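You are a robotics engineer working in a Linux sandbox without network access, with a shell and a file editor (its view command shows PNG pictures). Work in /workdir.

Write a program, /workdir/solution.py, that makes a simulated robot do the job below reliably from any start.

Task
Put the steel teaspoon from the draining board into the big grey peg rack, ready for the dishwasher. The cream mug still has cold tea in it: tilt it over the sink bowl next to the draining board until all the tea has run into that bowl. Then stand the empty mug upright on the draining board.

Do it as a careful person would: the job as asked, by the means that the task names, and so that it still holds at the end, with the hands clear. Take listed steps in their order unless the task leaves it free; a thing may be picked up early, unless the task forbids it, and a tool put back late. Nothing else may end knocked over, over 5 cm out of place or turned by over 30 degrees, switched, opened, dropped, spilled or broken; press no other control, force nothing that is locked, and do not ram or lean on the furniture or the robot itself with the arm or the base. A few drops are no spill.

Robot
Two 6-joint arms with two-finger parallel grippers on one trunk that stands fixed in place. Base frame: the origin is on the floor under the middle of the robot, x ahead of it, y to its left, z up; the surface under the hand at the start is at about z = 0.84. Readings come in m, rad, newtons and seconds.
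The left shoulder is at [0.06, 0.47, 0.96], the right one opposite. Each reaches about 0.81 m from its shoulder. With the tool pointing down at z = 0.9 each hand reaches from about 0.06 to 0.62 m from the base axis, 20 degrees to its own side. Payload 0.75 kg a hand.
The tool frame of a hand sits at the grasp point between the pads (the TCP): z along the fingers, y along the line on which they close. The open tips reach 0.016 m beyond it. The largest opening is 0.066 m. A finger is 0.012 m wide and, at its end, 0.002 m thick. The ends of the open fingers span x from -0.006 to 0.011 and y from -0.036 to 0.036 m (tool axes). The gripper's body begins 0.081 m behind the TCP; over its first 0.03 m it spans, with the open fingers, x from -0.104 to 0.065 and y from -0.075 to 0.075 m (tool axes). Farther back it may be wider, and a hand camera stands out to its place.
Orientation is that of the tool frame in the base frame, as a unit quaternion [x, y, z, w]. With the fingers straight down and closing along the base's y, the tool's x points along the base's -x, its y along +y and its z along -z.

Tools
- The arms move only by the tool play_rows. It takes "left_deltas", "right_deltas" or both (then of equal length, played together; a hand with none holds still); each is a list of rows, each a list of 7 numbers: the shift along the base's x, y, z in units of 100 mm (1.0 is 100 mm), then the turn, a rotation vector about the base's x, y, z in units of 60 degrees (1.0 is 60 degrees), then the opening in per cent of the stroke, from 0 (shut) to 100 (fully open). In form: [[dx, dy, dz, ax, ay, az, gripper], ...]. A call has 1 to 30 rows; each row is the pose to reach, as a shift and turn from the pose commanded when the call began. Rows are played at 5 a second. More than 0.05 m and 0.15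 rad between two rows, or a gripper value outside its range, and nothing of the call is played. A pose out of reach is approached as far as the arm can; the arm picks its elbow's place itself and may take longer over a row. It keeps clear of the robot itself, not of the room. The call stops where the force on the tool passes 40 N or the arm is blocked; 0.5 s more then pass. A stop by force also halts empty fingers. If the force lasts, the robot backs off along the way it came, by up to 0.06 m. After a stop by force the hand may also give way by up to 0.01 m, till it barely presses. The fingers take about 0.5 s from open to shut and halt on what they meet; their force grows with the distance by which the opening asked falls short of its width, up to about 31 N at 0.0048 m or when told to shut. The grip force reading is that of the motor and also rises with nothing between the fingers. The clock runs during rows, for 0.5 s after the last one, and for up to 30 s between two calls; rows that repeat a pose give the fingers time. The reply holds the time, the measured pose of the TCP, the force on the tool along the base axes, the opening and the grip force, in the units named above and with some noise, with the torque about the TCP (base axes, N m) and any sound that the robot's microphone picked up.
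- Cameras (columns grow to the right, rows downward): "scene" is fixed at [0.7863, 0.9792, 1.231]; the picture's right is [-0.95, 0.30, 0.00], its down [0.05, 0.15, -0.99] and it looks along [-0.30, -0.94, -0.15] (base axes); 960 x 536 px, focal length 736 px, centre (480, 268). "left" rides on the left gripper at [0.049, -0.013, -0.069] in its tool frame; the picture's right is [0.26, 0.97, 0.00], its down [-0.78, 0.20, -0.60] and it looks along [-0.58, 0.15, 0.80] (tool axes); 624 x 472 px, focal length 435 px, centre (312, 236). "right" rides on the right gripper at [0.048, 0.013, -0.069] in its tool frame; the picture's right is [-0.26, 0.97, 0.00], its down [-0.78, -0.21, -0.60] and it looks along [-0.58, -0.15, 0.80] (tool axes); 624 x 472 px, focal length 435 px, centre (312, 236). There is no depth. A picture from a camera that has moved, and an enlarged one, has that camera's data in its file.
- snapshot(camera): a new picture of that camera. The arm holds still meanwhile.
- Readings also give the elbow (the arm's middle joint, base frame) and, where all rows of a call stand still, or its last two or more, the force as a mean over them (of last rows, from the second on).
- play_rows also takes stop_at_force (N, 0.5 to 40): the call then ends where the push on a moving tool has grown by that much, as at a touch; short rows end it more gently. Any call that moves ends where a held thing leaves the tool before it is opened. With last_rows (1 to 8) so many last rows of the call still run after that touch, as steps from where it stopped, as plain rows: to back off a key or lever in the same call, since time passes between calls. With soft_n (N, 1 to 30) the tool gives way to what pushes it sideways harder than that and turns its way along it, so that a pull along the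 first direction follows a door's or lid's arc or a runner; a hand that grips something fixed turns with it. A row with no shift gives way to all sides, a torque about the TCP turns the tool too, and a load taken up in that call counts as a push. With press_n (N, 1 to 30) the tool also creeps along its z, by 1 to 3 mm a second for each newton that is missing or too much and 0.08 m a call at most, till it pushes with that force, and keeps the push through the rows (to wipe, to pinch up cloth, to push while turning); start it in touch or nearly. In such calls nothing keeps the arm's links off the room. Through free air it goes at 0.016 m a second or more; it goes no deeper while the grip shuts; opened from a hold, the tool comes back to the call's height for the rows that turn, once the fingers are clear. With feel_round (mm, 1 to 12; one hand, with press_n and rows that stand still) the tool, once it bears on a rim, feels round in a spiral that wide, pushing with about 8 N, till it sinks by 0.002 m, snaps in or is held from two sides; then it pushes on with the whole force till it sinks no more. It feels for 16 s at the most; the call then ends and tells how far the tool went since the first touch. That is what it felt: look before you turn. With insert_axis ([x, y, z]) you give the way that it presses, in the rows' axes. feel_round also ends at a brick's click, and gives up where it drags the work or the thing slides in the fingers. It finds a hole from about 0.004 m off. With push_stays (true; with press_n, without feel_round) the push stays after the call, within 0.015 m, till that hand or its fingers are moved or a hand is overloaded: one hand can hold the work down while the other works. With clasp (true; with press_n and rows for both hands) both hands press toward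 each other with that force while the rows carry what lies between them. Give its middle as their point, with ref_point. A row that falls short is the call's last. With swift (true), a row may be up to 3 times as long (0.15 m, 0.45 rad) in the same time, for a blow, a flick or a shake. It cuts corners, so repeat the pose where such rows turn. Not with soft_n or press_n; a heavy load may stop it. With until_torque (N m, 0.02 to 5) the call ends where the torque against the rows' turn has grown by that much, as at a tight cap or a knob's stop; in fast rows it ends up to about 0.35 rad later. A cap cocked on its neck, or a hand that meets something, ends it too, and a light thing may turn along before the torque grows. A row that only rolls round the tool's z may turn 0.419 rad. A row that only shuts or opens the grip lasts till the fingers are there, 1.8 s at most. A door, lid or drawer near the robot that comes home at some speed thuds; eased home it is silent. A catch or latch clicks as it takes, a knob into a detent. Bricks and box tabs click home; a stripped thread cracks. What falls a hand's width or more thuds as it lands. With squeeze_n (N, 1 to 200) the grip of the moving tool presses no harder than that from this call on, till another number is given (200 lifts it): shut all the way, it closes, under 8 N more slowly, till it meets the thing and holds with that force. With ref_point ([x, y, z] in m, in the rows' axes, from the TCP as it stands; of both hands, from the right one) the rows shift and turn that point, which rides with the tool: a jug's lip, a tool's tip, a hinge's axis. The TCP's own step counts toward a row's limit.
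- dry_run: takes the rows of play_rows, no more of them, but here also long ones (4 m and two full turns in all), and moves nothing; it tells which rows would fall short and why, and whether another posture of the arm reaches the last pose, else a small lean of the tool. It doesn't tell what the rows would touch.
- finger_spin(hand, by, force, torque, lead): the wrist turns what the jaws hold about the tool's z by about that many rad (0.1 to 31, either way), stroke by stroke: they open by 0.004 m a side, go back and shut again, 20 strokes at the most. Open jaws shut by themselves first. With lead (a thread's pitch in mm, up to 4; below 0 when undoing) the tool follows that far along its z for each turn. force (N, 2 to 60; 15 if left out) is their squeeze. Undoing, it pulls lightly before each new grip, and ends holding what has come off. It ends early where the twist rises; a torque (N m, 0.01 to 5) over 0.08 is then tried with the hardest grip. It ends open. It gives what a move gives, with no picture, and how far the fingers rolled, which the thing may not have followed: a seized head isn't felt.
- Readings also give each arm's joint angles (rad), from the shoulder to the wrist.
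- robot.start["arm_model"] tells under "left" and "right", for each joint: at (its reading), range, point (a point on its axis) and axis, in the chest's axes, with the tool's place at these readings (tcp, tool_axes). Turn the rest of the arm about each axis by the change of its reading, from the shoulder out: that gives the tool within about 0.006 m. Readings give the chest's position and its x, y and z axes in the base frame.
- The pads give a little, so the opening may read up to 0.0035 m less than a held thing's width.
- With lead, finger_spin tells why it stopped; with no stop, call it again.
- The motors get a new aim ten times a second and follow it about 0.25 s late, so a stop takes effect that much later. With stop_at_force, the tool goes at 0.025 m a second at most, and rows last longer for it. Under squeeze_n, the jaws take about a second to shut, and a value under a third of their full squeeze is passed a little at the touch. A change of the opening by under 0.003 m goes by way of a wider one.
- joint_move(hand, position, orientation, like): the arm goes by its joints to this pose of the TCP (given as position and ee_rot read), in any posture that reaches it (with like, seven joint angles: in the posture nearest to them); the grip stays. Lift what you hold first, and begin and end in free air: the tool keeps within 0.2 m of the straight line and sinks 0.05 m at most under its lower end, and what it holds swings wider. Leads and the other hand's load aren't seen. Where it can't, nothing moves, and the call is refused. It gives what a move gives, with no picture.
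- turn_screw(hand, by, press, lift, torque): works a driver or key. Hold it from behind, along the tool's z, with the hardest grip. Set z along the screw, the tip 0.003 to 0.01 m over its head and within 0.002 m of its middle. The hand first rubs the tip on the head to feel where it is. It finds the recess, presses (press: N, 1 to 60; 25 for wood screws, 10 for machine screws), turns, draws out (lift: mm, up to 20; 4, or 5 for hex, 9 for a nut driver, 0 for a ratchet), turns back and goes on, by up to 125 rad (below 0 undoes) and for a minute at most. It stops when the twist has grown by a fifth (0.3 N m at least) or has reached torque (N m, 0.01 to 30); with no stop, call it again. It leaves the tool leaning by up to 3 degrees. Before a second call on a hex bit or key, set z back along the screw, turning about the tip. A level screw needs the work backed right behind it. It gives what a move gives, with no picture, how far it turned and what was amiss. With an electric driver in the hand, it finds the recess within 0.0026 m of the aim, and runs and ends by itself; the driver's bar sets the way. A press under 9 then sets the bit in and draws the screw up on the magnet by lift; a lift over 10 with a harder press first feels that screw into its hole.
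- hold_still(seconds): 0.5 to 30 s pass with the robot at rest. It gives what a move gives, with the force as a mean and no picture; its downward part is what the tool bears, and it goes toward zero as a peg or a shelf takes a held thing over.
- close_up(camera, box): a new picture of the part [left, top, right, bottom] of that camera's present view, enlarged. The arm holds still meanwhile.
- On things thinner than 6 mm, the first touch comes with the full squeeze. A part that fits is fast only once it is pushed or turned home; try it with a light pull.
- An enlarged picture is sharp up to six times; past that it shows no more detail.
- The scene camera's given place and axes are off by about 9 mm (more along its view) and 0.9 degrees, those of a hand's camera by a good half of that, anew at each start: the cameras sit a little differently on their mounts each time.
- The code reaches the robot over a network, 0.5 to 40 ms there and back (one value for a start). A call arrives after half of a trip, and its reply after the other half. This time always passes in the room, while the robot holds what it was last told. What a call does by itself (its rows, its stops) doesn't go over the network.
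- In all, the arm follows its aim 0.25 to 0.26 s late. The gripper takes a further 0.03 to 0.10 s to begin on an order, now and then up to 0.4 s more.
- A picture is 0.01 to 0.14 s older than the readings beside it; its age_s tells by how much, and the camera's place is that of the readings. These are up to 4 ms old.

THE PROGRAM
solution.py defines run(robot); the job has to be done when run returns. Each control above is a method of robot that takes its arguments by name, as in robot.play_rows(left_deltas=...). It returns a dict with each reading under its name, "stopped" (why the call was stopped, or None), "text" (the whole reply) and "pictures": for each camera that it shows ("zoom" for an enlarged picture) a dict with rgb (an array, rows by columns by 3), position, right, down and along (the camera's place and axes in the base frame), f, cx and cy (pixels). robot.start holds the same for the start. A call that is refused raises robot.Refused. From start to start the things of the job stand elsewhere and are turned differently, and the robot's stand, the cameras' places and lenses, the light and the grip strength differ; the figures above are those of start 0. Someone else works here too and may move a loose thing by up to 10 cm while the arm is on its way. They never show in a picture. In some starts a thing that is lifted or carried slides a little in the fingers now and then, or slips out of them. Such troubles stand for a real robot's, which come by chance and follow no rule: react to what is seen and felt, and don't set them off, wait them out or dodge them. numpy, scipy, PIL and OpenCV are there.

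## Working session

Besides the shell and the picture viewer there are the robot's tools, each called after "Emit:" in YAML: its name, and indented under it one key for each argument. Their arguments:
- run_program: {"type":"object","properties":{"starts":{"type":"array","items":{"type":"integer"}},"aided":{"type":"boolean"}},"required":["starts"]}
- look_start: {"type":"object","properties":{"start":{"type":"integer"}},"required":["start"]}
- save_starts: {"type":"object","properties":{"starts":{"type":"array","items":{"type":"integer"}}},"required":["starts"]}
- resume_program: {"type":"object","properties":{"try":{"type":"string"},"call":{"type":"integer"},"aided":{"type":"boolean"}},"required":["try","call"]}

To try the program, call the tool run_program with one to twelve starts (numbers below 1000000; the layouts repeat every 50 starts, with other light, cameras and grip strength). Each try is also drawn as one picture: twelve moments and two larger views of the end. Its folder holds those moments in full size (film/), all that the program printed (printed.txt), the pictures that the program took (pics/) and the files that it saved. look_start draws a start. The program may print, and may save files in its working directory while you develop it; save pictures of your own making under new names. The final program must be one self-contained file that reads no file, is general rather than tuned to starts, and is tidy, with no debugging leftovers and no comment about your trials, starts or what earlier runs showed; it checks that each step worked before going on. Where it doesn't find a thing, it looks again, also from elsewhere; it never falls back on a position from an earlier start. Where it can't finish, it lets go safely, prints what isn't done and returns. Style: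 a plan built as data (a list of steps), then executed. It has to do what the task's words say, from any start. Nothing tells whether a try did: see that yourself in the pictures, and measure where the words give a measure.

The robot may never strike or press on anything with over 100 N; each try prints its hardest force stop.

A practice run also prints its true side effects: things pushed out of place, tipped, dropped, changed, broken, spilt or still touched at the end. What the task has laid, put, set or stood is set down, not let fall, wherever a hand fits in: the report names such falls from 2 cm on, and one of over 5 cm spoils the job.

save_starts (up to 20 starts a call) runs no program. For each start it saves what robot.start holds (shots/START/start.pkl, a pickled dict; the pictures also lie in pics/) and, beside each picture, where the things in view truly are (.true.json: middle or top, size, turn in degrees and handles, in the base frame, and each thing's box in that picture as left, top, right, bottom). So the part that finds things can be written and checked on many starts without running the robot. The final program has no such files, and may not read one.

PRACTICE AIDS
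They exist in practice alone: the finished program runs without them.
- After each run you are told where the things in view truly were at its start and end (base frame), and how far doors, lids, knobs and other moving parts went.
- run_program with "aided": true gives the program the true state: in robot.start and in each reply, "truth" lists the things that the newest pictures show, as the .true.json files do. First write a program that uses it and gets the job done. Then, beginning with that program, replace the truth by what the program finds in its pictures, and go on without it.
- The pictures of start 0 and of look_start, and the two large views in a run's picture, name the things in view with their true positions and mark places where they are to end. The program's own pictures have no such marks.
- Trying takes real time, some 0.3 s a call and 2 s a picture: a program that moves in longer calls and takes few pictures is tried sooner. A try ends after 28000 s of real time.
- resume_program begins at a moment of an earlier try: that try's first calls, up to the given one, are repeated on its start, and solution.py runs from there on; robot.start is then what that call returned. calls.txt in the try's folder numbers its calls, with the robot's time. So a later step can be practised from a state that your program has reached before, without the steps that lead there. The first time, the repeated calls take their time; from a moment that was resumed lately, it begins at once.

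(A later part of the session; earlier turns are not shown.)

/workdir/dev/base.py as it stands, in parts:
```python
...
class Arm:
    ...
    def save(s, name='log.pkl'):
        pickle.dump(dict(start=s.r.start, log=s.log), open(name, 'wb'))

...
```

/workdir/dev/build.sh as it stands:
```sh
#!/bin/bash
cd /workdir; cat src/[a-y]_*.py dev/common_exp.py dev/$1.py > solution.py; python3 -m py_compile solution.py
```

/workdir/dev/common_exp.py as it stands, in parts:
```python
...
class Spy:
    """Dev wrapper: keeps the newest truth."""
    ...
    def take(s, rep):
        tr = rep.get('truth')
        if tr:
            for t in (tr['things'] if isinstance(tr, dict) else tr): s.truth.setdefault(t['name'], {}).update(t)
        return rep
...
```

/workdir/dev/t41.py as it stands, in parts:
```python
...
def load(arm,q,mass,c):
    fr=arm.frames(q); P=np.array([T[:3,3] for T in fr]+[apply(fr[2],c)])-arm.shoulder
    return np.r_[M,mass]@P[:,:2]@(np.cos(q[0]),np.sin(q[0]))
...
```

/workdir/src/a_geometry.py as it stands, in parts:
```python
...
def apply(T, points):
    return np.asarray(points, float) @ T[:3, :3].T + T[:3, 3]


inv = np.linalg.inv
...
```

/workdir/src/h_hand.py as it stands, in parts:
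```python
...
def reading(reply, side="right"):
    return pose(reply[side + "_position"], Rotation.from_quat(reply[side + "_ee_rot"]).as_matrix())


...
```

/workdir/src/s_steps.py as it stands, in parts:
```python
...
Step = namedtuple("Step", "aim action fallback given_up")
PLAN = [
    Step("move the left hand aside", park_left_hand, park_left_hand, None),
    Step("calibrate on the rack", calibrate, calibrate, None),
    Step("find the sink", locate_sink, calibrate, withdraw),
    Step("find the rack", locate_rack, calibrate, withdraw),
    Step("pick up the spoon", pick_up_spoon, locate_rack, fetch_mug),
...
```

View /workdir/runs/054_start183/film.png

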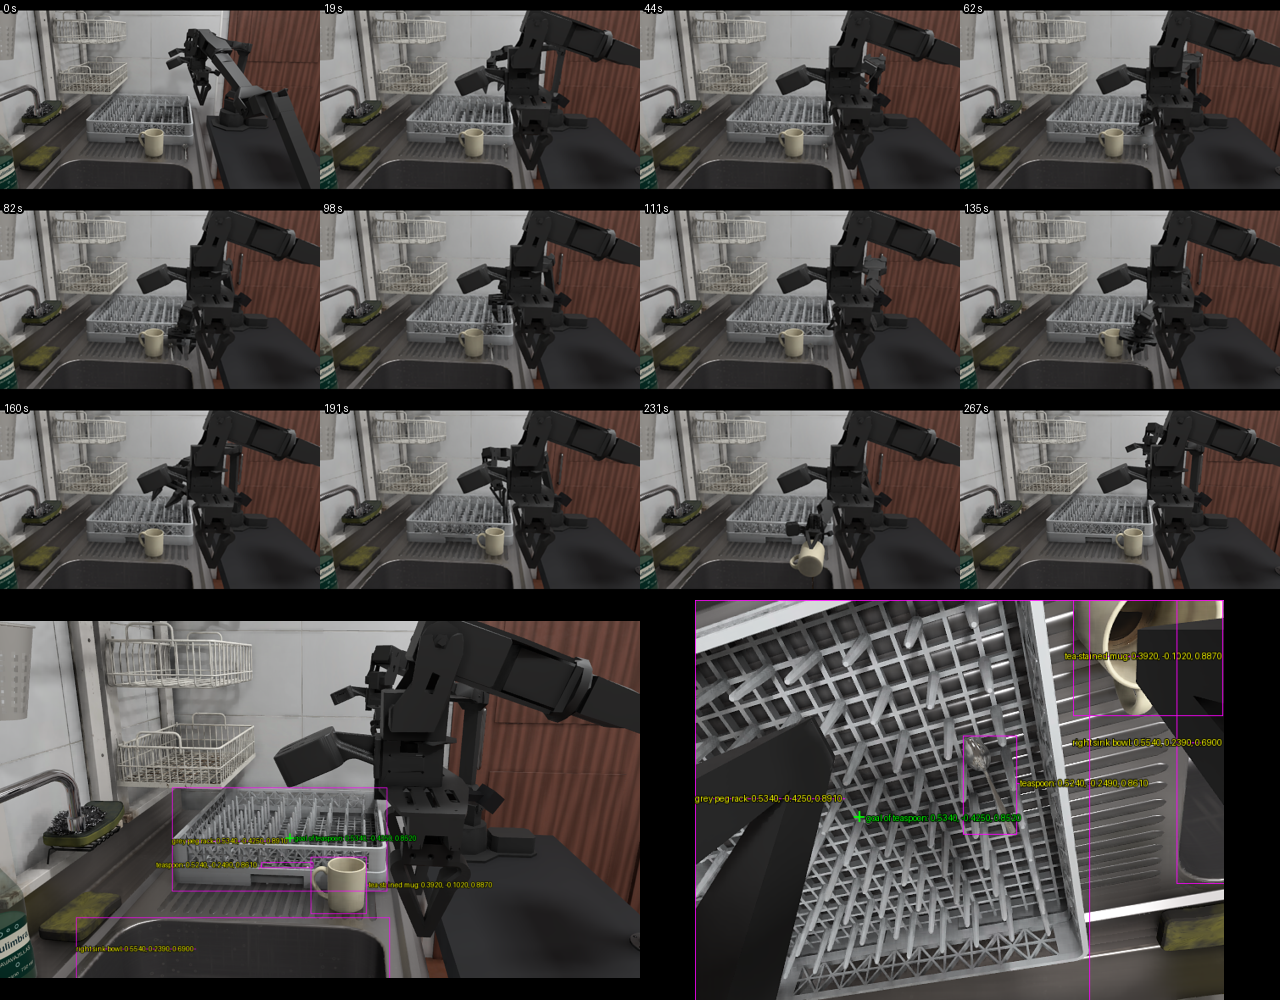

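```bash
cd /workdir && ls runs/054_start183 runs/054_start183/pics && cut -c1-260 runs/054_start183/calls.txt | sed -n 20,100p; cat dev/t47.py; cat dev/e8.py; cat dev/common_exp.py
```

```text
runs/054_start183:
calls.txt
film
film.png
pics
printed.txt
solution.py

runs/054_start183/pics:
000_left.json
000_left.png
000_right.json
000_right.png
000_scene.json
000_scene.png
005_right.json
005_right.png
007_right.json
007_right.png
010_right.json
010_right.png
013_right.json
013_right.png
015_right.json
015_right.png
019_right.json
019_right.png
022_right.json
022_right.png
025_right.json
025_right.png
027_right.json
027_right.png
030_right.json
030_right.png
032_right.json
032_right.png
035_right.json
035_right.png
037_right.json
037_right.png
040_right.json
040_right.png
049_right.json
049_right.png
073_right.json
073_right.png
075_right.json
075_right.png
077_right.json
077_right.png
080_right.json
080_right.png
082_right.json
082_right.png
091_right.json
091_right.png
112_right.json
112_right.png
114_right.json
114_right.png
117_right.json
117_right.png
124_right.json
124_right.png
126_right.json
126_right.png
137_right.json
137_right.png
139_right.json
139_right.png
146_right.json
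146_right.png
148_right.json
148_right.png
156_right.json
156_right.png
160_right.json
160_right.png
180_right.json
180_right.png
182_right.json
182_right.png
20 46.7 s play_rows
21 46.7 s snapshot
22 50.1 s play_rows
23 50.1 s snapshot
24 53.5 s play_rows
25 53.5 s snapshot
26 55.4 s play_rows
27 55.4 s snapshot
28 58.0 s play_rows
29 58.0 s snapshot
30 61.7 s play_rows
31 61.7 s snapshot
32 69.6 s play_rows
33 71.1 s play_rows
34 72.2 s play_rows
35 74.3 s play_rows
36 75.9 s play_rows
37 77.4 s play_rows
38 77.4 s snapshot
39 78.7 s play_rows
40 79.4 s play_rows
41 80.1 s play_rows
42 80.8 s play_rows
43 81.6 s play_rows
44 82.3 s play_rows
45 83.6 s play_rows
46 84.9 s play_rows
47 86.0 s play_rows
48 86.7 s play_rows
49 87.4 s play_rows
50 88.1 s play_rows
51 90.0 s play_rows
52 91.8 s play_rows
53 96.1 s play_rows
54 97.5 s play_rows
55 104.1 s play_rows
56 104.8 s play_rows
57 104.8 s snapshot
58 107.2 s play_rows
59 107.2 s snapshot
60 109.0 s play_rows
61 109.0 s snapshot
62 111.2 s play_rows
63 111.2 s snapshot
64 113.9 s play_rows
65 113.9 s snapshot
66 121.7 s play_rows
67 123.4 s play_rows
68 124.5 s play_rows
69 126.6 s play_rows
70 128.1 s play_rows
71 129.6 s play_rows
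72 129.6 s snapshot
73 131.0 s play_rows
74 131.7 s play_rows
75 132.4 s play_rows
76 133.1 s play_rows
77 133.8 s play_rows
78 135.1 s play_rows
79 136.4 s play_rows
80 138.3 s play_rows
81 139.4 s play_rows
82 141.4 s play_rows
83 143.4 s play_rows
84 146.0 s play_rows
85 146.7 s joint_move
86 148.8 s play_rows
87 149.6 s play_rows
88 151.0 s play_rows
89 154.4 s play_rows
90 154.4 s snapshot
91 157.9 s play_rows
92 157.9 s snapshot
93 159.8 s play_rows
94 159.8 s snapshot
95 167.1 s play_rows
96 168.2 s play_rows
97 169.7 s play_rows
98 171.2 s play_rows
99 172.7 s play_rows
100 172.7 s snapshot
exec(open('/workdir/dev/load.py').read())
for run in sys.argv[2:]:
    D=pickle.load(open(f'/workdir/runs/{run}/log.pkl','rb'))['log']; last=None
    for l in D:
        t=l['truth'][sys.argv[1]]; k=t and (tuple(t['centre']),t['yaw'],t.get('tilt'),t.get('foot_top_z'))
        if k!=last: print(run,l['tag'],l['time'],k,'gap',l['gap']); last=k
# dev harness: runs the real plan, logging pictures and errors against the truth
_run = run
FINE = 0; FINE_IN = ('pour_tea',)
class SystemExit_(Exception): pass
def run(robot):
    global locate, pinch, Hand
    spy = Spy(robot); st = {}; aided = bool(robot.start.get('truth'))
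    _locate, _pinch, _look, _play, _send = locate, pinch, Hand.look, Hand.play, Hand.send
    NAME = dict(mug='tea-stained mug', spoon='teaspoon')
    def calib(scene):
        if 'C' not in st: st['C'] = to_cal(spy, None, scene.rack)
        return st['C']
    def look(hand):
        v = _look(hand); sc = st.get('scene')
        return keep(v, hand, f"{st.get('step')}:{len(LOG)}", truth=copy.deepcopy({k: spy.truth.get(n) for k, n in NAME.items()}), C=st.get('C'), scene=dict(vars(sc), pour=None, put_back=None) if sc else None, time=hand.reply['time'], pinch=st.get('pinch'))
    def send(hand, path):
        if FINE and hand.load.mass and aided and st['step'] in FINE_IN:
            for k in range(0, len(path), FINE):
                why = _send(hand, path[k:k + FINE])
                _, c, t = truly(spy, calib(st['scene'])); p = apply(inv(hand.tool), c) * 1000 - st['ref']; r = apply(inv(st['scene'].sink), c)
                print(f"\n{st['step'][:5]} t{hand.reply['time']:.0f} g{hand.gap*1e3:.1f} f{hand.reply['right_grip_force']:.0f} {p.round(0)} t{t['tilt']}/{np.degrees(st['scene'].pour.carrier.attitude(hand.tool)[1]):.0f} z{t['foot_top_z'][0]*1e3-840:.0f} at {r[0]*1e3:.0f},{r[1]*1e3:.0f}", end=' ')
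                if why or not hand.holding: raise SystemExit_()
        else: why = _send(hand, path)
        if why: print(f"[stop {st.get('step')} b{hand.arm.bend(hand.joints):.2f} {why[why.find(':')+1:][:30]}]", end=' ')
        return why and why.split('; the commanded')[0]
    Hand.look, Hand.send = look, send
    def locate(hand, scene, thing):
        n = len(LOG); _locate(hand, scene, thing)
        if aided:
            d = inv(true_things(spy, calib(scene))[thing.name]) @ getattr(scene, thing.name)
            e = np.hypot(*d[:2, 3]) * 1000; a = np.degrees(yaw_of(d))
            if e > (3 if thing is not SINK else 9) or abs(a) > 4 or len(LOG) - n > 2: print(f"<{thing.name} {d[0,3]*1e3:.0f},{d[1,3]*1e3:.0f},{a:.0f} n{len(LOG)-n}>", end=' ')
    def inhand(hand, tag, reset=False):
        if not aided: return
        name = NAME['spoon' if 'spoon' in st['step'] else 'mug']; _, c, t = truly(spy, calib(st['scene']), name); p = apply(inv(hand.tool), c) * 1000
        if reset: st['ref'] = p
        elif np.linalg.norm(p - st.get('ref', p)) > 4: print(f"({tag} slid {','.join(f'{x:.0f}' for x in p - st['ref'])} t{t['tilt']} g{hand.gap*1e3:.1f})", end=' ')
    def pinch(hand, *a):
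        _pinch(hand, *a); print(f"g{hand.gap*1e3:.1f}", end=' '); inhand(hand, 'shut', True)
    global pinch_mug, find_slide
    _pm, _fs = pinch_mug, find_slide
    def pinch_mug(hand, scene, rim):
        st['pinch'] = tuple(rim); st['hand'] = hand; print(f"L{np.degrees(rim.lean):.0f}", end=' '); _pm(hand, scene, rim)
    def find_slide(view, mug):
        s = _fs(view, mug); print(f"s{s*1e3:.0f}", end=' '); inhand(st['hand'], 'true'); return s
    global confirm
    _cf = confirm
    def confirm(hand, scene, thing):
        n = len(LOG)
        try: _cf(hand, scene, thing)
        finally:
            for l in LOG[n:]: l['confirm'] = thing.name
    global release
    _rl = release
    def release(hand, scene, opening):
        if aided and st['step'] == 'rack_spoon' and hand.holding:
            t = truly(spy, calib(scene), 'teaspoon')[2]
            print(f"rel[{t['foot_top_z'][0]*1e3-852:.0f} c{t['centre'][2]*1e3-860:.0f} t{t['tilt']} e{','.join(f'{x:.0f}' for x in difference(hand.tool, hand.target)[3:]*1e3)}]", end=' ')
        _rl(hand, scene, opening)
    _td = Hand.touch_down
    def touch_down(hand, T):
        if hand.holding: inhand(hand, 'over')
        return _td(hand, T)
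    Hand.touch_down = touch_down
    def wrap(f):
        def g(hand, scene):
            st['step'], st['scene'] = f.__name__, scene; f(hand, scene)
            if f.__name__ in ('pick_up_spoon',): inhand(hand, f.__name__)
            if f.__name__ == 'fetch_mug': print(f"c{scene.pour.cost:.1f}", end=' ')
            if f.__name__ == 'withdraw': print(f"t{hand.reply['time']:.0f}", end=' ')
        return g
    W = {s.action: wrap(s.action) for s in PLAN}
    PLAN[:] = [Step(s.aim, W[s.action], W[s.fallback], W.get(s.given_up)) for s in PLAN]
    try: _run(spy)
    except SystemExit_: pass
    finally: pickle.dump(dict(log=LOG), open('log.pkl', 'wb'))
import pickle, time
np.set_printoptions(suppress=True, linewidth=200)
LOG = []
class Spy:
    """Dev wrapper: keeps the newest truth."""
    def __init__(s, robot):
        s.r, s.start, s.Refused, s.truth = robot, robot.start, robot.Refused, {}
        s.take(robot.start)
    def take(s, rep):
        tr = rep.get('truth')
        if tr:
            for t in (tr['things'] if isinstance(tr, dict) else tr): s.truth.setdefault(t['name'], {}).update(t)
        return rep
    def __getattr__(s, name):
        f = getattr(s.r, name)
        return lambda **kw: s.take(f(**kw))
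def to_cal(spy, hand, rack):
    r = spy.truth['grey peg rack']
    return rack @ inv(flat(*r['top'][:2], rad((r['yaw'] + 45) % 90 - 45)))
def true_things(spy, C):
    s, m = spy.truth['teaspoon'], spy.truth['tea-stained mug']
    return dict(spoon=C @ flat(*s['centre'][:2], rad(s['yaw'])), mug=C @ flat(*m['centre'][:2], rad(m['yaw'])) @ shift(x=-0.019),
                sink=C @ flat(*spy.truth['right sink bowl']['centre'][:2]) @ shift(-0.256, -0.26), C=C)
def keep(view, hand, tag, **more):
    LOG.append(dict(tag=tag, jpg=cv2.imencode('.png', view.rgb)[1], T=view.T, given=view.given, f=view.f, centre=view.centre, tool=hand.tool, gap=hand.gap, joints=hand.joints, **more))
    return view

from types import SimpleNamespace as NS
def tell(spy, hand, C, tag, name, box=None):
    """scene + hand picture, and the thing's true pose in the tool's frame"""
    v = hand.look(); spy.truth.get(name, {}).pop('fresh', None)
    r = spy.snapshot(camera='scene'); tr = r['truth']; tr = tr['things'] if isinstance(tr, dict) else tr
    t = spy.truth[name]; c = apply(C, t['centre'])
    keep(v, hand, tag, truth=dict(t), C=C)
    p = r['pictures']['scene']; uv = View(p).project(hand.tool[:3, 3]); u, w = int(np.clip(uv[0], 120, 840)), int(np.clip(uv[1], 90, 446))
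    spy.close_up(camera='scene', box=[u - 120, w - 90, u + 120, w + 90])
    print(tag, 't', hand.reply['time'], 'gap', hand.gap, 'in tool', (apply(inv(hand.tool), c) * 1000).round(0), 'at', c.round(3), 'yaw', t.get('yaw'), 'tilt', t.get('tilt'), t.get('foot_top_z'), 'miss', (difference(hand.tool, hand.target) * [57, 57, 57, 1e3, 1e3, 1e3]).round(1), 'F', hand.reply['right_contact_force'], [k for k in t if k not in ('name','centre','size','yaw','tilt','foot_top_z','handles','box')])

def truly(spy, C, name='tea-stained mug'):
    spy.snapshot(camera='scene'); t = spy.truth[name]
    return C @ flat(*t['centre'][:2], rad(t['yaw'])) @ shift(x=-0.019), apply(C, t['centre']), t
```

```bash
cd /workdir && cp solution.py dev/final_054.py && cat dev/e18.py && cat dev/e17.py && grep -l "fingers are empty\|left the tool" runs/0[3-5]*/printed.txt | while read f; do echo "$f: $(grep -o 'Could not [a-z ]*: [a-z ]*' $f | tr '\n' ';')"; done
```

```text
ALONG = (-0.004,); SQ = 5
def run(robot):
    spy = Spy(robot); hand = Hand(spy); scene = Scene()
    park_left_hand(hand, scene); calibrate(hand, scene); C = to_cal(spy, hand, scene.rack)
    def now():
        spy.truth['teaspoon']['centre'] = None; spy.snapshot(camera='scene'); t = spy.truth['teaspoon']
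        return (None, t) if t['centre'] is None else (C @ flat(*t['centre'][:2], rad(t['yaw'])), t)
    home = None
    for n in range(4):
        S, t = now()
        if S is None or t['centre'][2] < 0.8: print('GONE'); break
        tt = true_things(spy, C); scene.mug, scene.sink, scene.spoon = tt['mug'], tt['sink'], S
        try:
            T = spoon_grasp(hand, scene, ALONG)
            hand.swing(lifted(T, HOVER)); hand.grip(SPOON_OPENING, 2); hand.slide(lifted(T, 0.018)); hand.settle(lifted(T, 0.018))
            hand.slide(lifted(T, 0.006), 0.004); hand.touch_down(lifted(T, -0.012)); hand.grip(0.012, 3); hand.grip(0.007, 3); hand.grip(0, 6); g0 = hand.gap; hand.grip(0, 4, SQ)
            print(f"\nt{hand.reply['time']:.0f} g{g0*1e3:.1f}>{hand.gap*1e3:.1f} f{hand.reply['right_grip_force']:.0f}", end=' ')
            aside = scene.rack[:3, 1] * np.clip(0.015 - distance_to_rack(apply(scene.spoon, SPOON_POINTS), scene.rack), 0, 0.008)
            for h in (0.03, 0.125, 0.1251, 0.03):
                try: hand.slide(shift(*aside) @ lifted(T, h), 0.006 if h < 0.04 else 0.015); h == 0.1251 and hand.wait(30)
                except Slipped: pass
                P, t = now()
                if P is None: break
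                d = (inv(S) @ P)[:2, 3] * 1e3
                if not hand.holding or h > 0.12 or abs(t['centre'][2] - 0.847 - h) > 0.006: print(f"h{h*1e3:.0f}[{d[0]:.0f},{d[1]:.0f},{t['centre'][2]*1e3-847:.0f} t{t['tilt']} y{np.degrees(yaw_of(inv(S) @ P)):.0f} g{hand.gap*1e3:.1f}]", end=' ')
                if not hand.holding: break
            if hand.holding: hand.slide(shift(*aside) @ lifted(T, 0.03)); hand.slide(lifted(T, 0.003), 0.006)
        except Trouble as e: print(str(e)[:50], end=' ')
        release(hand, scene, 0.02)
def run(robot):
    spy = Spy(robot); hand = Hand(spy); scene = Scene()
    park_left_hand(hand, scene); calibrate(hand, scene); C = to_cal(spy, hand, scene.rack); locate_sink(hand, scene)
    tt = true_things(spy, C); scene.mug = tt['mug']; locate(hand, scene, SPOON)
    T = spoon_grasp(hand, scene)
    def say(tag):
        tips = apply(inv(scene.sink) @ hand.tool, [(FINGER_X, s * hand.gap / 2, 0.016) for s in (-1, 1)]) * 1e3 - (0, 0, 840)
        print(tag, f"cmd {(hand.target[2,3]-T[2,3])*1e3:.0f} gap {hand.gap*1e3:.1f} tips {tips.round(1).tolist()} F {hand.reply['right_contact_force']} gf {hand.reply['right_grip_force']}")
    hand.swing(lifted(T, HOVER)); hand.grip(SPOON_OPENING, 2); hand.slide(lifted(T, 0.018)); hand.settle(lifted(T, 0.018)); say('settled')
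    hand.slide(lifted(T, 0.006), 0.004); say('6')
    hand.touch_down(lifted(T, -0.012)); say('down')
    hand.grip(SPOON_OPENING / 2, 3); say('half')
    for k in range(5):
        hand.slide(lifted(hand.target, 0.002)); hand.wait(2); say('up')
    hand.grip(0, 6); say('shut')
runs/035_start16/printed.txt: Could not pick up the spoon: the fingers are empty;
runs/035_start30/printed.txt: Could not pick up the spoon: stopped in row ;Could not pick up the spoon: the fingers are empty;Could not pour the tea into the sink: stopped in row ;Could not get the mug within easy reach: the mug is not to be seen;Could not get the mug within easy reach: the mug is not to be seen;Could not get the mug within easy reach: the mug is not to be seen;Could not get the mug within easy reach: the mug is not to be seen;Could not get the mug within easy reach: the mug is not to be seen;
runs/035_start35/printed.txt: Could not get the mug within easy reach: stopped in row ;Could not get the mug within easy reach: the mug is not to be seen;Could not get the mug within easy reach: the mug is not to be seen;Could not get the mug within easy reach: the mug is not to be seen;Could not get the mug within easy reach: the mug is not to be seen;
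runs/035_start4/printed.txt: Could not pick up the spoon: stopped in row ;
runs/039_start39/printed.txt: 
runs/040_start89/printed.txt: 
runs/042_start2/printed.txt: Could not pick up the spoon: the fingers are empty;
runs/047_start11/printed.txt: Could not pick up the spoon: the fingers are empty;
runs/047_start16/printed.txt: Could not pick up the spoon: the fingers are empty;
runs/048_start24/printed.txt: 
runs/049_start21/printed.txt: Could not pick up the spoon: the fingers are empty;Could not pick up the spoon: the spoon is not to be seen;Could not pick up the spoon: the spoon is not to be seen;Could not pick up the spoon: the spoon is not to be seen;Could not pick up the spoon: the spoon is not to be seen;Could not pick up the spoon: the spoon is not to be seen;
runs/049_start38/printed.txt: Could not pick up the spoon: the fingers are empty;
runs/049_start5/printed.txt: Could not pick up the spoon: the fingers are empty;Could not pick up the spoon: no room to grasp the spoon;Could not pick up the spoon: no room to grasp the spoon;Could not pick up the spoon: no room to grasp the spoon;Could not pick up the spoon: no room to grasp the spoon;Could not pick up the spoon: no room to grasp the spoon;
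runs/050_start2/printed.txt: 
runs/054_start161/printed.txt: Could not pick up the spoon: the fingers are empty;
runs/054_start183/printed.txt: Could not pick up the spoon: the fingers are empty;Could not lay the spoon in the rack: stopped in row ;
```

```bash
cd /workdir && python3 - <<'EOF'
from PIL import Image
import glob
fs=['runs/054_start183/pics/%03d_right.png'%k for k in (49,73,80,82,91,112)]
ims=[Image.open(f) for f in fs]
W,H=ims[0].size
m=Image.new('RGB',(3*W,2*H))
for i,im in enumerate(ims): m.paste(im,((i%3)*W,(i//3)*H))
m.save('dev/m1.png')
EOF
```

```text
(no output)
```

View /workdir/dev/m1.png

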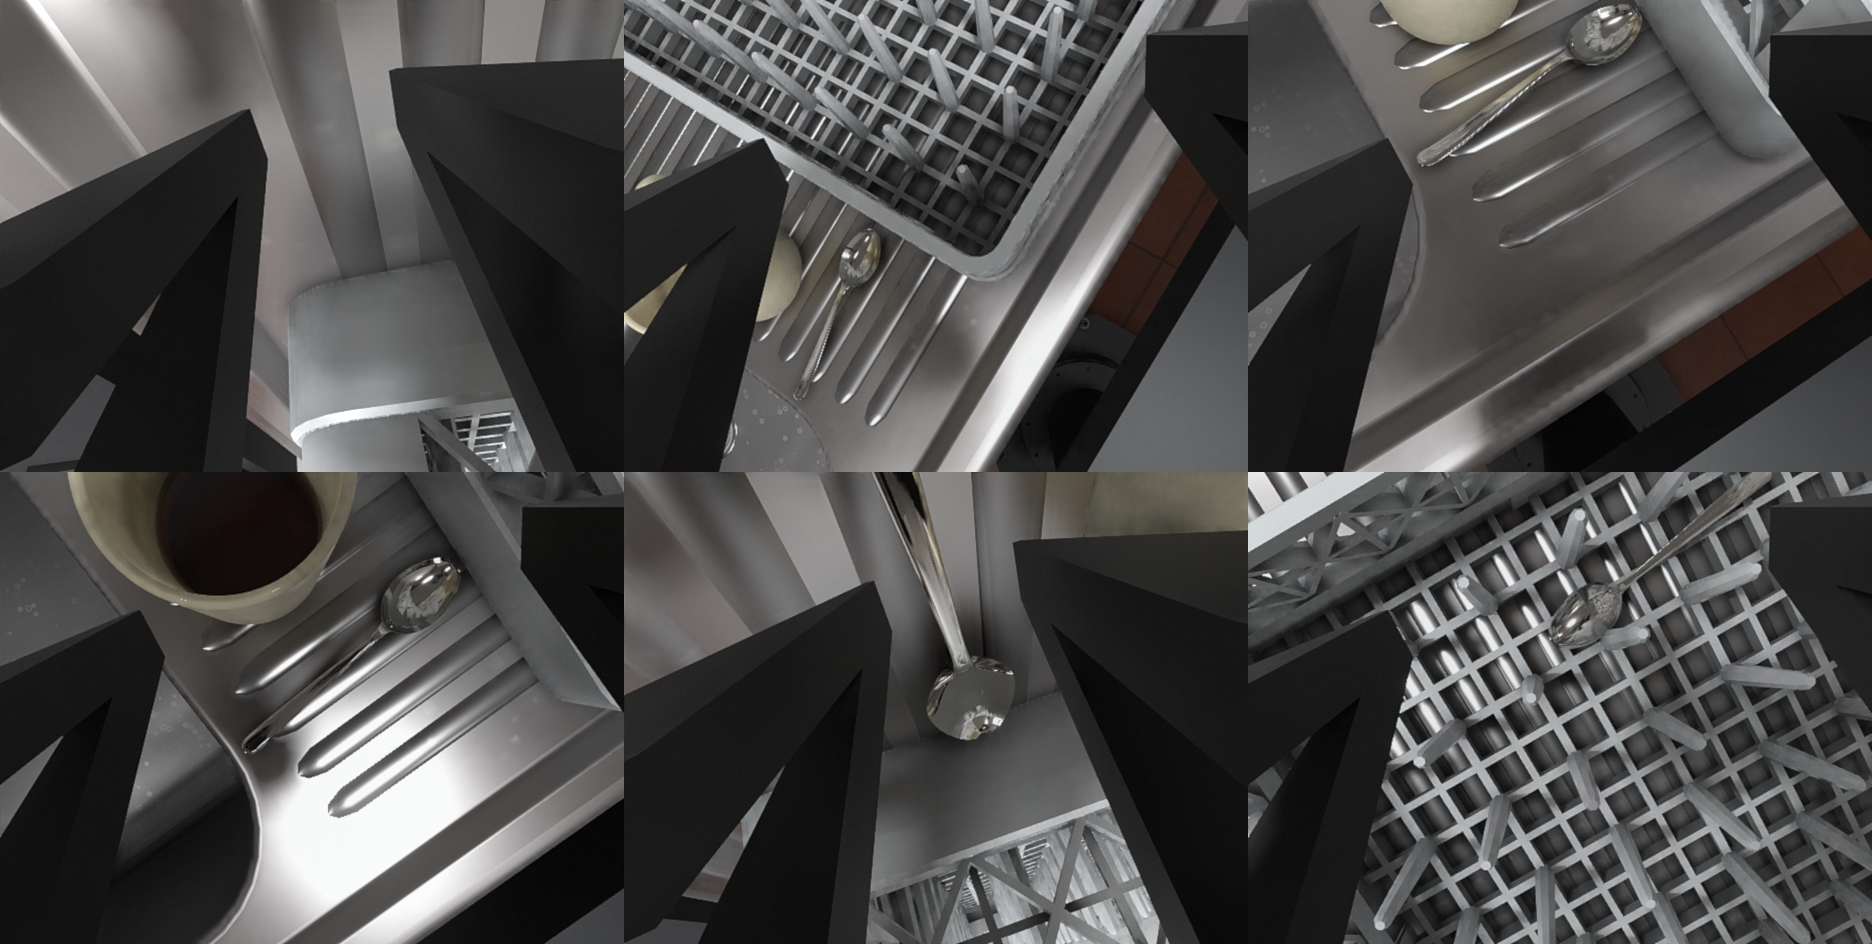

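```bash
cd /workdir && cat > dev/e19.py <<'EOF'
def run(robot):
    spy = Spy(robot)
    def say(tag, rep):
        r = spy.snapshot(camera='right'); spy.snapshot(camera='scene'); t = spy.truth['teaspoon']
        T = reading(rep)
        print(tag, rep['time'], 'gap', rep['right_finger_gap'], 'gf', rep['right_grip_force'], 'tool', T[:3,3].round(3), 'spoon', t['centre'], t['yaw'], 'tilt', t.get('tilt'), t.get('foot_top_z'), 'in tool', (apply(inv(T), t['centre'])*1e3).round(0), rep.get('stopped'))
    say('start', robot.start)
    for k in range(4):
        say('hold', spy.hold_still(seconds=1.5))
EOF
dev/build.sh e19
```

```text
(no output)
```

Emit:
resume_program:
  try: "runs/054_start183"
  call: 83
  aided: true

```text
start 183: the program ran to its end; ended at 152 s after 14 calls; force stops 0; side effects: teaspoon is still touched; picture: runs/055_start183/film.png
truly, at the start (base frame, m): teaspoon middle [0.32, -0.099, 0.847], turned -90.0 degrees; grey peg rack top [0.534, -0.425, 0.852], turned -90.0 degrees; tea-stained mug middle [0.47, -0.099, 0.887], turned -25.0 degrees; right sink bowl middle [0.554, 0.239, 0.69], turned -90.0 degrees; draining board top [0.54, -0.35, 0.84], turned -90.0 degrees; grey peg rack middle [0.534, -0.425, 0.891], turned -90.0 degrees
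truly, at the end (base frame, m): teaspoon middle [0.381, -0.091, 0.975], turned -86.0 degrees; grey peg rack top [0.534, -0.425, 0.852], turned -90.0 degrees; tea-stained mug middle [0.47, -0.099, 0.887], turned -25.0 degrees; right sink bowl middle [0.554, 0.239, 0.69], turned -90.0 degrees; grey peg rack middle [0.534, -0.425, 0.891], turned -90.0 degrees
start 143.4 gap 0.0064 gf 6.6 tool [ 0.375 -0.068  0.987] spoon [0.381, -0.092, 0.974] -86.0 tilt 2 [0.966, 0.982] in tool [-17.  -0.  22.] None
hold 145.4 gap 0.0064 gf 6.7 tool [ 0.375 -0.068  0.988] spoon [0.381, -0.091, 0.975] -86.0 tilt 2 [0.966, 0.983] in tool [-16.  -1.  22.] None
hold 147.4 gap 0.0064 gf 6.7 tool [ 0.375 -0.067  0.988] spoon [0.381, -0.091, 0.975] -86.0 tilt 2 [0.966, 0.983] in tool [-16.  -1.  22.] None
hold 149.5 gap 0.0064 gf 6.9 tool [ 0.375 -0.067  0.988] spoon [0.381, -0.091, 0.975] -86.0 tilt 2 [0.966, 0.983] in tool [-16.  -1.  22.] None
hold 151.5 gap 0.0064 gf 7.1 tool [ 0.376 -0.067  0.988] spoon [0.381, -0.091, 0.975] -86.0 tilt 2 [0.966, 0.983] in tool [-16.  -1.  22.] None
```

```bash
cd /workdir && cat > dev/e19.py <<'EOF'
SQ = 5
def run(robot):
    spy = Spy(robot)
    def say(tag, rep):
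        spy.snapshot(camera='scene'); t = spy.truth['teaspoon']
        T = reading(rep)
        print(tag, rep['time'], 'gap', rep['right_finger_gap'], 'gf', rep['right_grip_force'], 'tool', T[:3,3].round(3), 'spoon', t['centre'], t['yaw'], 'tilt', t.get('tilt'), 'in tool', (apply(inv(T), t['centre'])*1e3).round(0), rep.get('stopped'))
    say('start', robot.start)
    for k in range(8):
        rep = spy.play_rows(right_deltas=[[0.1*j, -0.13*j, 0, 0, 0, -0.1*j, 0] for j in (1, 2)], squeeze_n=SQ)
        say('go', rep)
        if rep['stopped']: break
EOF
dev/build.sh e19
```

```text
(no output)
```

Emit:
resume_program:
  try: "runs/054_start183"
  call: 83
  aided: true

```text
start 183: the program ran to its end; ended at 151 s after 17 calls; force stops 0; side effects: teaspoon is still touched; picture: runs/056_start183/film.png
truly, at the start (base frame, m): teaspoon middle [0.32, -0.099, 0.847], turned -90.0 degrees; grey peg rack top [0.534, -0.425, 0.852], turned -90.0 degrees; tea-stained mug middle [0.47, -0.099, 0.887], turned -25.0 degrees; right sink bowl middle [0.554, 0.239, 0.69], turned -90.0 degrees; draining board top [0.54, -0.35, 0.84], turned -90.0 degrees; grey peg rack middle [0.534, -0.425, 0.891], turned -90.0 degrees
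truly, at the end (base frame, m): teaspoon middle [0.449, -0.206, 0.962], turned -139.0 degrees; grey peg rack top [0.534, -0.425, 0.852], turned -90.0 degrees; tea-stained mug middle [0.47, -0.099, 0.887], turned -25.0 degrees; right sink bowl middle [0.554, 0.239, 0.69], turned -90.0 degrees; grey peg rack middle [0.534, -0.425, 0.891], turned -90.0 degrees
start 143.4 gap 0.0064 gf 6.6 tool [ 0.375 -0.068  0.987] spoon [0.381, -0.092, 0.974] -86.0 tilt 2 in tool [-17.  -0.  22.] None
go 144.3 gap 0.0064 gf 6.1 tool [ 0.394 -0.093  0.988] spoon [0.396, -0.117, 0.975] -97.0 tilt 2 in tool [-16.   0.  22.] None
go 145.4 gap 0.0064 gf 6.9 tool [ 0.415 -0.119  0.988] spoon [0.412, -0.142, 0.975] -110.0 tilt 4 in tool [-15.  -0.  22.] None
go 146.4 gap 0.0064 gf 6.3 tool [ 0.435 -0.144  0.989] spoon [0.429, -0.167, 0.976] -122.0 tilt 4 in tool [-15.   2.  22.] None
go 147.4 gap 0.0064 gf 6.7 tool [ 0.445 -0.158  0.987] spoon [0.436, -0.179, 0.975] -128.0 tilt 4 in tool [-15.   2.  22.] None
go 148.4 gap 0.0064 gf 7.4 tool [ 0.449 -0.165  0.981] spoon [0.439, -0.186, 0.969] -131.0 tilt 4 in tool [-15.   1.  22.] None
go 149.3 gap 0.0064 gf 7.1 tool [ 0.453 -0.172  0.981] spoon [0.442, -0.193, 0.969] -134.0 tilt 4 in tool [-15.   2.  22.] None
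go 150.0 gap 0.0064 gf 6.7 tool [ 0.457 -0.18   0.98 ] spoon [0.446, -0.199, 0.968] -137.0 tilt 4 in tool [-14.   2.  21.] None
go 150.8 gap 0.0064 gf 6.7 tool [ 0.461 -0.188  0.974] spoon [0.449, -0.206, 0.962] -139.0 tilt 4 in tool [-13.   2.  21.] None
```

```bash
cd /workdir && cat > dev/e20.py <<'EOF'
_run = run
class Done_(Exception): pass
def run(robot):
    calls = []
    class Rec(Spy):
        def __getattr__(s, name):
            f = getattr(s.r, name)
            def g(**kw):
                rep = s.take(f(**kw)); calls.append((name, kw, {k: v for k, v in rep.items() if k not in ('pictures', 'truth', 'text')})); return rep
            return g
    def stop(hand, scene): raise Done_()
    i = [s.action for s in PLAN].index(fetch_mug)
    PLAN[i] = Step('stop', stop, stop, None)
    try: _run(Rec(robot))
    except Done_: pass
    finally: pickle.dump(calls, open('calls.pkl', 'wb'))
EOF
dev/build.sh e20
```

```text
(no output)
```

Emit:
run_program:
  starts: [183]
  aided: true

```text
start 183: the program ran to its end; ended at 121 s after 69 calls; force stops 0; side effects: none; picture: runs/057_start183/film.png
truly, at the start (base frame, m): teaspoon middle [0.32, -0.099, 0.847], turned -90.0 degrees; grey peg rack top [0.534, -0.425, 0.852], turned -90.0 degrees; tea-stained mug middle [0.47, -0.099, 0.887], turned -25.0 degrees; right sink bowl middle [0.554, 0.239, 0.69], turned -90.0 degrees; draining board top [0.54, -0.35, 0.84], turned -90.0 degrees; grey peg rack middle [0.534, -0.425, 0.891], turned -90.0 degrees
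truly, at the end (base frame, m): teaspoon middle [0.513, -0.251, 0.86], turned -5.0 degrees; grey peg rack top [0.536, -0.425, 0.852], turned -90.0 degrees; tea-stained mug middle [0.47, -0.099, 0.887], turned -25.0 degrees; right sink bowl middle [0.554, 0.239, 0.69], turned -90.0 degrees; draining board top [0.54, -0.35, 0.84], turned -90.0 degrees; grey peg rack middle [0.536, -0.425, 0.891], turned -90.0 degrees; lower wire basket middle [0.808, -0.472, 1.112], turned -90.0 degrees
```

```bash
cd /workdir && cat > dev/e19.py <<'EOF'
def run(robot):
    spy = Spy(robot)
    print(robot.start['text'][:900])
    spy.snapshot(camera='right'); spy.snapshot(camera='scene'); print(spy.truth['teaspoon'])
    print(reading(robot.start).round(3))
EOF
dev/build.sh e19; python3 - <<'EOF'
import pickle, numpy as np
np.set_printoptions(suppress=True, linewidth=200, precision=3)
C=pickle.load(open('/workdir/runs/057_start183/calls.pkl','rb'))
for i,(n,kw,r) in enumerate(C[44:60],45):
    print(i,n,len(kw.get('right_deltas',[])),r.get('time'),r.get('right_position'),r.get('right_finger_gap'), np.array(kw.get('right_deltas',[[0]]))[-1])
EOF
```

```text
45 play_rows 3 81.0 [0.3208, -0.0878, 0.856] 0.0138 [ 0.     0.     0.     0.     0.     0.    18.182]
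46 play_rows 3 82.3 [0.3207, -0.0877, 0.856] 0.0093 [ 0.     0.     0.     0.     0.     0.    10.606]
47 play_rows 3 84.0 [0.3221, -0.0848, 0.861] 0.007 [ 0.039  0.068  0.319  0.046 -0.027 -0.001 10.606]
48 play_rows 1 84.7 [0.3213, -0.0868, 0.856] 0.007 [-0.04  -0.068 -0.258 -0.046  0.027  0.    10.606]
49 play_rows 1 85.4 [0.3213, -0.0868, 0.856] 0.007 [ 0.     0.    -0.028  0.     0.     0.    10.606]
50 play_rows 1 86.1 [0.3214, -0.0868, 0.856] 0.007 [ 0.     0.    -0.028  0.     0.     0.    10.606]
51 play_rows 6 88.0 [0.3214, -0.0867, 0.856] 0.0051 [ 0.  0.  0.  0.  0. -0.  0.]
52 play_rows 3 89.1 [0.3216, -0.0867, 0.856] 0.0058 [0. 0. 0. 0. 0. 0. 0.]
53 play_rows 7 91.0 [0.3224, -0.0805, 0.8859] 0.0058 [ 0.03   0.127  0.598  0.046 -0.028 -0.004  0.   ]
54 play_rows 7 93.0 [0.3208, -0.0799, 0.9821] 0.0058 [-0.031 -0.047  0.951 -0.001 -0.002 -0.01   0.   ]
55 play_rows 19 97.4 [0.5128, -0.2469, 1.0126] 0.0058 [ 1.91  -1.683  0.305  0.037  0.16   1.489  0.   ]
56 snapshot 0 None None None [0]
57 play_rows 8 99.5 [0.5119, -0.2475, 0.9513] 0.0058 [ 0.007  0.    -0.825 -0.025  0.048  0.007  0.   ]
58 play_rows 5 101.0 [0.5115, -0.247, 0.9508] 0.0058 [ 0.  0.  0. -0.  0. -0.  0.]
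59 play_rows 6 102.7 [0.5116, -0.2477, 0.9036] 0.0058 [ 0.002  0.001 -0.48   0.001  0.001  0.005  0.   ]
60 play_rows 5 104.2 [0.5115, -0.2486, 0.9006] 0.0058 [-0. -0.  0. -0.  0. -0.  0.]
```

Emit:
resume_program:
  try: "runs/054_start183"
  call: 84
  aided: true

```text
start 183: the program ran to its end; ended at 145 s after 2 calls; force stops 0; side effects: none; picture: runs/058_start183/film.png
truly, at the start (base frame, m): teaspoon middle [0.32, -0.099, 0.847], turned -90.0 degrees; grey peg rack top [0.534, -0.425, 0.852], turned -90.0 degrees; tea-stained mug middle [0.47, -0.099, 0.887], turned -25.0 degrees; right sink bowl middle [0.554, 0.239, 0.69], turned -90.0 degrees; draining board top [0.54, -0.35, 0.84], turned -90.0 degrees; grey peg rack middle [0.534, -0.425, 0.891], turned -90.0 degrees
truly, at the end (base frame, m): grey peg rack top [0.534, -0.425, 0.852], turned -90.0 degrees; tea-stained mug middle [0.47, -0.099, 0.887], turned -25.0 degrees; right sink bowl middle [0.554, 0.239, 0.69], turned -90.0 degrees; grey peg rack middle [0.534, -0.425, 0.891], turned -90.0 degrees
time: 144.5
left_position: [0.3089, 0.4732, 1.1594]
left_ee_rot: [0.001, 1.0, -0.005, -0.004]
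left_contact_force: [-0.2, 0.1, 1.0]
left_wrist_torque: [0.0, 0.01, 0.02]
left_finger_gap: 0.0659
left_grip_force: 0.0
left_joint angles: [-0.021, -0.307, 0.0, 1.555, 0.01, 1.902, -0.019]
left_elbow: [0.0259, 0.469, 1.264]
right_position: [0.3764, -0.0688, 0.9874]
right_ee_rot: [0.66, 0.708, -0.051, 0.246]
right_contact_force: [-3.8, -8.6, -3.3]
right_wrist_torque: [0.19, 0.03, 0.12]
right_finger_gap: 0.0
right_grip_force: 16.6
right_joint angles: [1.073, 0.747, 0.0, 0.749, -0.471, 1.855, 2.489]
right_elbow: [0.178, -0.2521, 1.14]
right joints allow a turn about the tool's z of: [0.524, -5.411]
chest position: [-0.0, -0.0, 0.9599]
chest axes: [[1.0, 0.0, 0.0], [0.0, 1.0, 0.0], [0.0, 0.0, 1.0]]
stopped in row 1 (right hand): the held thing left the tool; the commanded pose is now the measured one
{'name': 'teaspoon', 'centre': [0.384, 0.105, 0.555], 'size': [0.14, 0.029, 0.014], 'yaw': 104.0, 'tilt': 2, 'foot_top_z': [0.547, 0.563], 'handles': [[0.389, 0.087, 0.555]]}
[[-0.008  0.96   0.281  0.376]
 [ 0.909  0.124 -0.397 -0.069]
 [-0.416  0.253 -0.874  0.987]
 [ 0.     0.     0.     1.   ]]
```

```bash
cd /workdir && cp dev/final_054.py solution.py && cat dev/load.py | head -60; cat dev/t53.py dev/t54.py dev/t56.py dev/t57.py; ls runs/054_start161/pics | grep png | tr '\n' ' '; sed -n 36,60p runs/054_start161/calls.txt | tr '\n' ';'
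```

```text
import glob, pickle, sys, json, time
exec(''.join(open(f).read() for f in sorted(glob.glob('/workdir/src/[a-y]_*.py'))))
sys.path.insert(0,'/workdir/dev'); from mont import mont; from lay import things
np.set_printoptions(suppress=True, linewidth=200)
def views(run, cam='right'):
    D=pickle.load(open(f'/workdir/runs/{run}/log.pkl','rb')); last=D['start']; out=[]
    for l in [D['start']]+D['log']:
        if 'right_position' in l: last=l
        if cam in l.get('pictures',{}):
            out.append(mkview(l,last,cam))
    return D['start'],out
def mkview(l,last,cam='right'):
    c=View(l['pictures'][cam]); c.q=np.array(last['right_joint angles'])[[0,1,3,4,5,6]]
    c.tool=pose(last['right_position'],Rotation.from_quat(last['right_ee_rot']).as_matrix()); c.tag=l.get('tag','start'); c.truth=l.get('truth'); c.gap=last['right_finger_gap']; c.reading=last
    return c
def picviews(run):
    s=int(run.split('start')[1]); R=type('R',(),dict(start=pickle.load(open(f'/workdir/shots/{s}/start.pkl','rb')))); h=offline_hand(s); out=[]
    for f in sorted(glob.glob(f'/workdir/runs/{run}/pics/*right.png'))[1:]:
        j=json.load(open(f[:-3]+'json')); j=j.get('camera',j) if isinstance(j.get('camera'),dict) else j
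        j['rgb']=cv2.imread(f)[...,::-1]; v=View(j); v.tool=v.given@inv(h.lens); v=v.without_fingers(v.tool,0.066); v.tag=f[-13:-10]; v.q=h.arm.inverse(v.tool); out.append(v)
    return h,out
def logviews(run):
    D=pickle.load(open(f'/workdir/runs/{run}/log.pkl','rb')); out={}
    for l in D['log']:
        if 'jpg' not in l: continue
        v=View(dict(rgb=cv2.imdecode(l['jpg'],1),right=l['T'][:3,0],down=l['T'][:3,1],along=l['T'][:3,2],position=l['T'][:3,3],f=l['f'],cx=l['centre'][0]+.5,cy=l['centre'][1]+.5))
        v=v.without_fingers(l['tool'],l['gap']); v.l=l; v.tag=l['tag']; out[l['tag']]=v
    return out
def truth_for(s,rack):
    t=things(s); r=t['grey peg rack']; y=(r['yaw']+45)%90-45; C=rack@inv(flat(*r['top'][:2],rad(y)))
    return dict(spoon=C@flat(*t['teaspoon']['centre'][:2],rad(t['teaspoon']['yaw'])),mug=C@flat(*t['tea-stained mug']['centre'][:2],rad(t['tea-stained mug']['yaw']))@shift(x=-0.019),sink=C@flat(*t['right sink bowl']['centre'][:2]))
def dataset(runs):
    out={}
    for run in runs:
        s=int(run.split('start')[1]); V=logviews(run); rack=next(iter(V.values())).l['rack']; out[s]=(V,rack,truth_for(s,rack))
    return out
R9=[f'009_start{s}' for s in (0,1,2,3,4,5,6,7,9,13,16,34)]
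def plan_(v,F,z,x0,x1,y0,y1,res):
    Y,X=np.meshgrid(np.arange(y1,y0,-res),np.arange(x0,x1,res),indexing='ij')
    uv=v.project(apply(F,np.stack([X,Y,np.full_like(X,z)],-1))).astype(np.float32)
    return cv2.remap(v.rgb[...,::-1].copy(),uv,None,cv2.INTER_CUBIC)

def offline_hand(s):
    def refuse(**k): raise KeyError
    from types import SimpleNamespace as NS
    return Hand(NS(start=pickle.load(open(f'/workdir/shots/{s}/start.pkl','rb')),Refused=KeyError,joint_move=refuse))

from types import SimpleNamespace as NS
def err(T,R):
    d=inv(R)@T; return f"{d[0,3]*1e3:5.1f},{d[1,3]*1e3:5.1f},{np.degrees(yaw_of(d)):5.1f}"
exec(open('/workdir/dev/t34.py').read().split("if __name__")[0])
for s in map(int,sys.argv[1:]):
    h,sc=layout(s); T=spoon_grasp(h,sc); held=sc.spoon_in_hand=inv(T)@sc.spoon; h.goal=h.joints_for(lifted(T,HOVER)); R=spoon_release(h,sc)
    z=inv(sc.spoon)@T; sp=R@held; d=np.degrees; loc=inv(sc.rack)@R; P=apply(inv(sc.sink)@sc.spoon,SPOON_POINTS)
    print(s,f"lean {d(np.arcsin(z[0,2])):.0f} tilt {d(np.arcsin(z[1,2])):.0f} al {apply(z@inv(TIPS),(0,0,0))[0]*1e3:.0f} b{h.bend(T):.2f}/{h.bend(lifted(T,HOVER)):.2f} | tip {(apply(R@inv(TIPS),(0,0,0))[2]-RACK_FLOOR)*1e3:.0f} fall {(apply(sp,(0.008,0,BOARD_Z+.007))[2]-RACK_FLOOR-.007)*1e3:.0f} at {loc[:2,3].round(2)} b{h.bend(lifted(R,HOVER)):.2f} | x {P[:,0].min()*1e3:.0f}..{P[:,0].max()*1e3:.0f} y {P[:,1].min()*1e3:.0f}..{P[:,1].max()*1e3:.0f} rack {distance_to_rack(apply(sc.spoon,SPOON_POINTS),sc.rack)*1e3:.0f}")
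exec(open('dev/load.py').read())
ims=[]
for run in sys.argv[2:]:
  for k,v in logviews(run).items():
    if v.l.get('confirm')==sys.argv[1]:
        im=(v.rgb[...,::-1]*(0.7+0.3*v.free[...,None])).astype(np.uint8).copy(); sc=v.l['scene']
        P=apply(sc['spoon'],SPOON_EDGE[0][::3]) if sys.argv[1]=='spoon' else apply(sc['mug'],np.r_[ring(MUG_OUTER,MUG_TOP),ring(MUG_INNER,MUG_TOP)])
        for u in v.project(P): cv2.circle(im,tuple(np.clip(u,-9999,9999).astype(int).tolist()),2,(0,0,255),-1)
        cv2.putText(im,f"{run[9:]} {k[-8:]}",(5,30),0,1.0,(0,255,255),2); ims.append(cv2.resize(im,(390,295),interpolation=cv2.INTER_AREA))
ims=ims[:16]
while len(ims)%4: ims.append(ims[0]*0)
cv2.imwrite('dev/m1.png',np.vstack([np.hstack(ims[k:k+4]) for k in range(0,len(ims),4)]))
exec(open('/workdir/dev/t34.py').read().split("if __name__")[0])
rs=np.random.RandomState(1); n=bad=0; tl=[]; t0=time.time()
for s in range(0,40):
    h,sc=layout(s); S=sc.spoon; k=0
    while k<4:
        r=rs.uniform(0,0.1); a=rs.uniform(0,7); sc.spoon=shift(r*np.cos(a),r*np.sin(a))@S@turn('z',rs.randn()*0.15); P=apply(sc.spoon,SPOON_POINTS); c=(inv(sc.sink)@sc.spoon)[:2,3]
        dm,dr=distance_to_mug(P,sc.mug),distance_to_rack(P,sc.rack)
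        if min(dm,dr)<0.002 or c[1]>-0.03 or c[0]<0.0 or np.linalg.norm((P-sc.mug[:3,3])[:,:2],axis=1).min()<0.04: continue
        k+=1; n+=1
        try:
            T=spoon_grasp(h,sc); z=inv(sc.spoon)@T; tl.append(abs(np.degrees(np.arcsin(z[1,2]))))
        except Trouble: bad+=1; print(s,f"{c.round(3)} yaw {np.degrees(yaw_of(sc.spoon)):.0f} mug {dm*1e3:.0f} rack {dr*1e3:.0f}")
print(n,bad,np.histogram(tl,[0,5,9,13,17,21,25,40])[0],(time.time()-t0)/n)
exec(open('dev/load.py').read())
import re
for run in sorted(glob.glob('runs/05[2]_*'))+sorted(glob.glob('runs/049_*')):
  run=run[5:]
  for k,v in logviews(run).items():
    if not k.startswith('rack_spoon'): continue
    sc=v.l['scene']; view=v.without(apply(v.l['tool']@sc['spoon_in_hand'],SPOON_POINTS)); local=view.at(inv(sc['rack'])@view.T)
    seen=rack_in_sight(local)&~ON_RIM
    shifts=0.001*np.array(list(itertools.product(np.arange(-4,4.1,.5),np.arange(-4,4.1,.5),(-2,0,2)))); s=rack_support(local,gradient(view.grey),seen,shifts).mean(1)
    f,share=refine_on_rack(local,~ON_RIM); tool=f.T@inv(view.T)@v.l['tool']; tool0=inv(sc['rack'])@v.l['tool']
    p=lambda T: apply(T,(0.003,0,0.016))
    r=v.l['truth']; print(run,seen.sum(),(shifts[s.argmax()]*1e3),f"{s.max():.2f}",((p(tool)-p(tool0))*1e3).round(1),f"x{tool0[:2,0].round(0)}",re.findall(r'rel\[.*?\]',open(f'runs/{run}/printed.txt').read()))
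000_left.png 000_right.png 000_scene.png 005_right.png 007_right.png 010_right.png 012_right.png 015_right.png 019_right.png 022_right.png 025_right.png 027_right.png 030_right.png 032_right.png 034_right.png 037_right.png 039_right.png 045_right.png 062_right.png 065_right.png 067_right.png 069_right.png 072_right.png 079_right.png 095_right.png 112_right.png 114_right.png 116_right.png 123_right.png 125_right.png 137_right.png 139_right.png 145_right.png 147_right.png 153_right.png 157_right.png 179_right.png 181_right.png 36 70.4 s snapshot;37 71.7 s play_rows;38 72.5 s play_rows;39 73.2 s play_rows;40 73.9 s play_rows;41 74.6 s play_rows;42 75.4 s play_rows;43 76.7 s play_rows;44 78.0 s play_rows;45 80.0 s play_rows;46 81.7 s play_rows;47 86.0 s play_rows;48 87.2 s play_rows;49 90.8 s play_rows;50 90.8 s snapshot;51 92.8 s play_rows;52 92.8 s snapshot;53 94.7 s play_rows;54 94.7 s snapshot;55 96.9 s play_rows;56 96.9 s snapshot;57 99.3 s play_rows;58 99.4 s snapshot;59 103.7 s play_rows;60 104.8 s play_rows;
```

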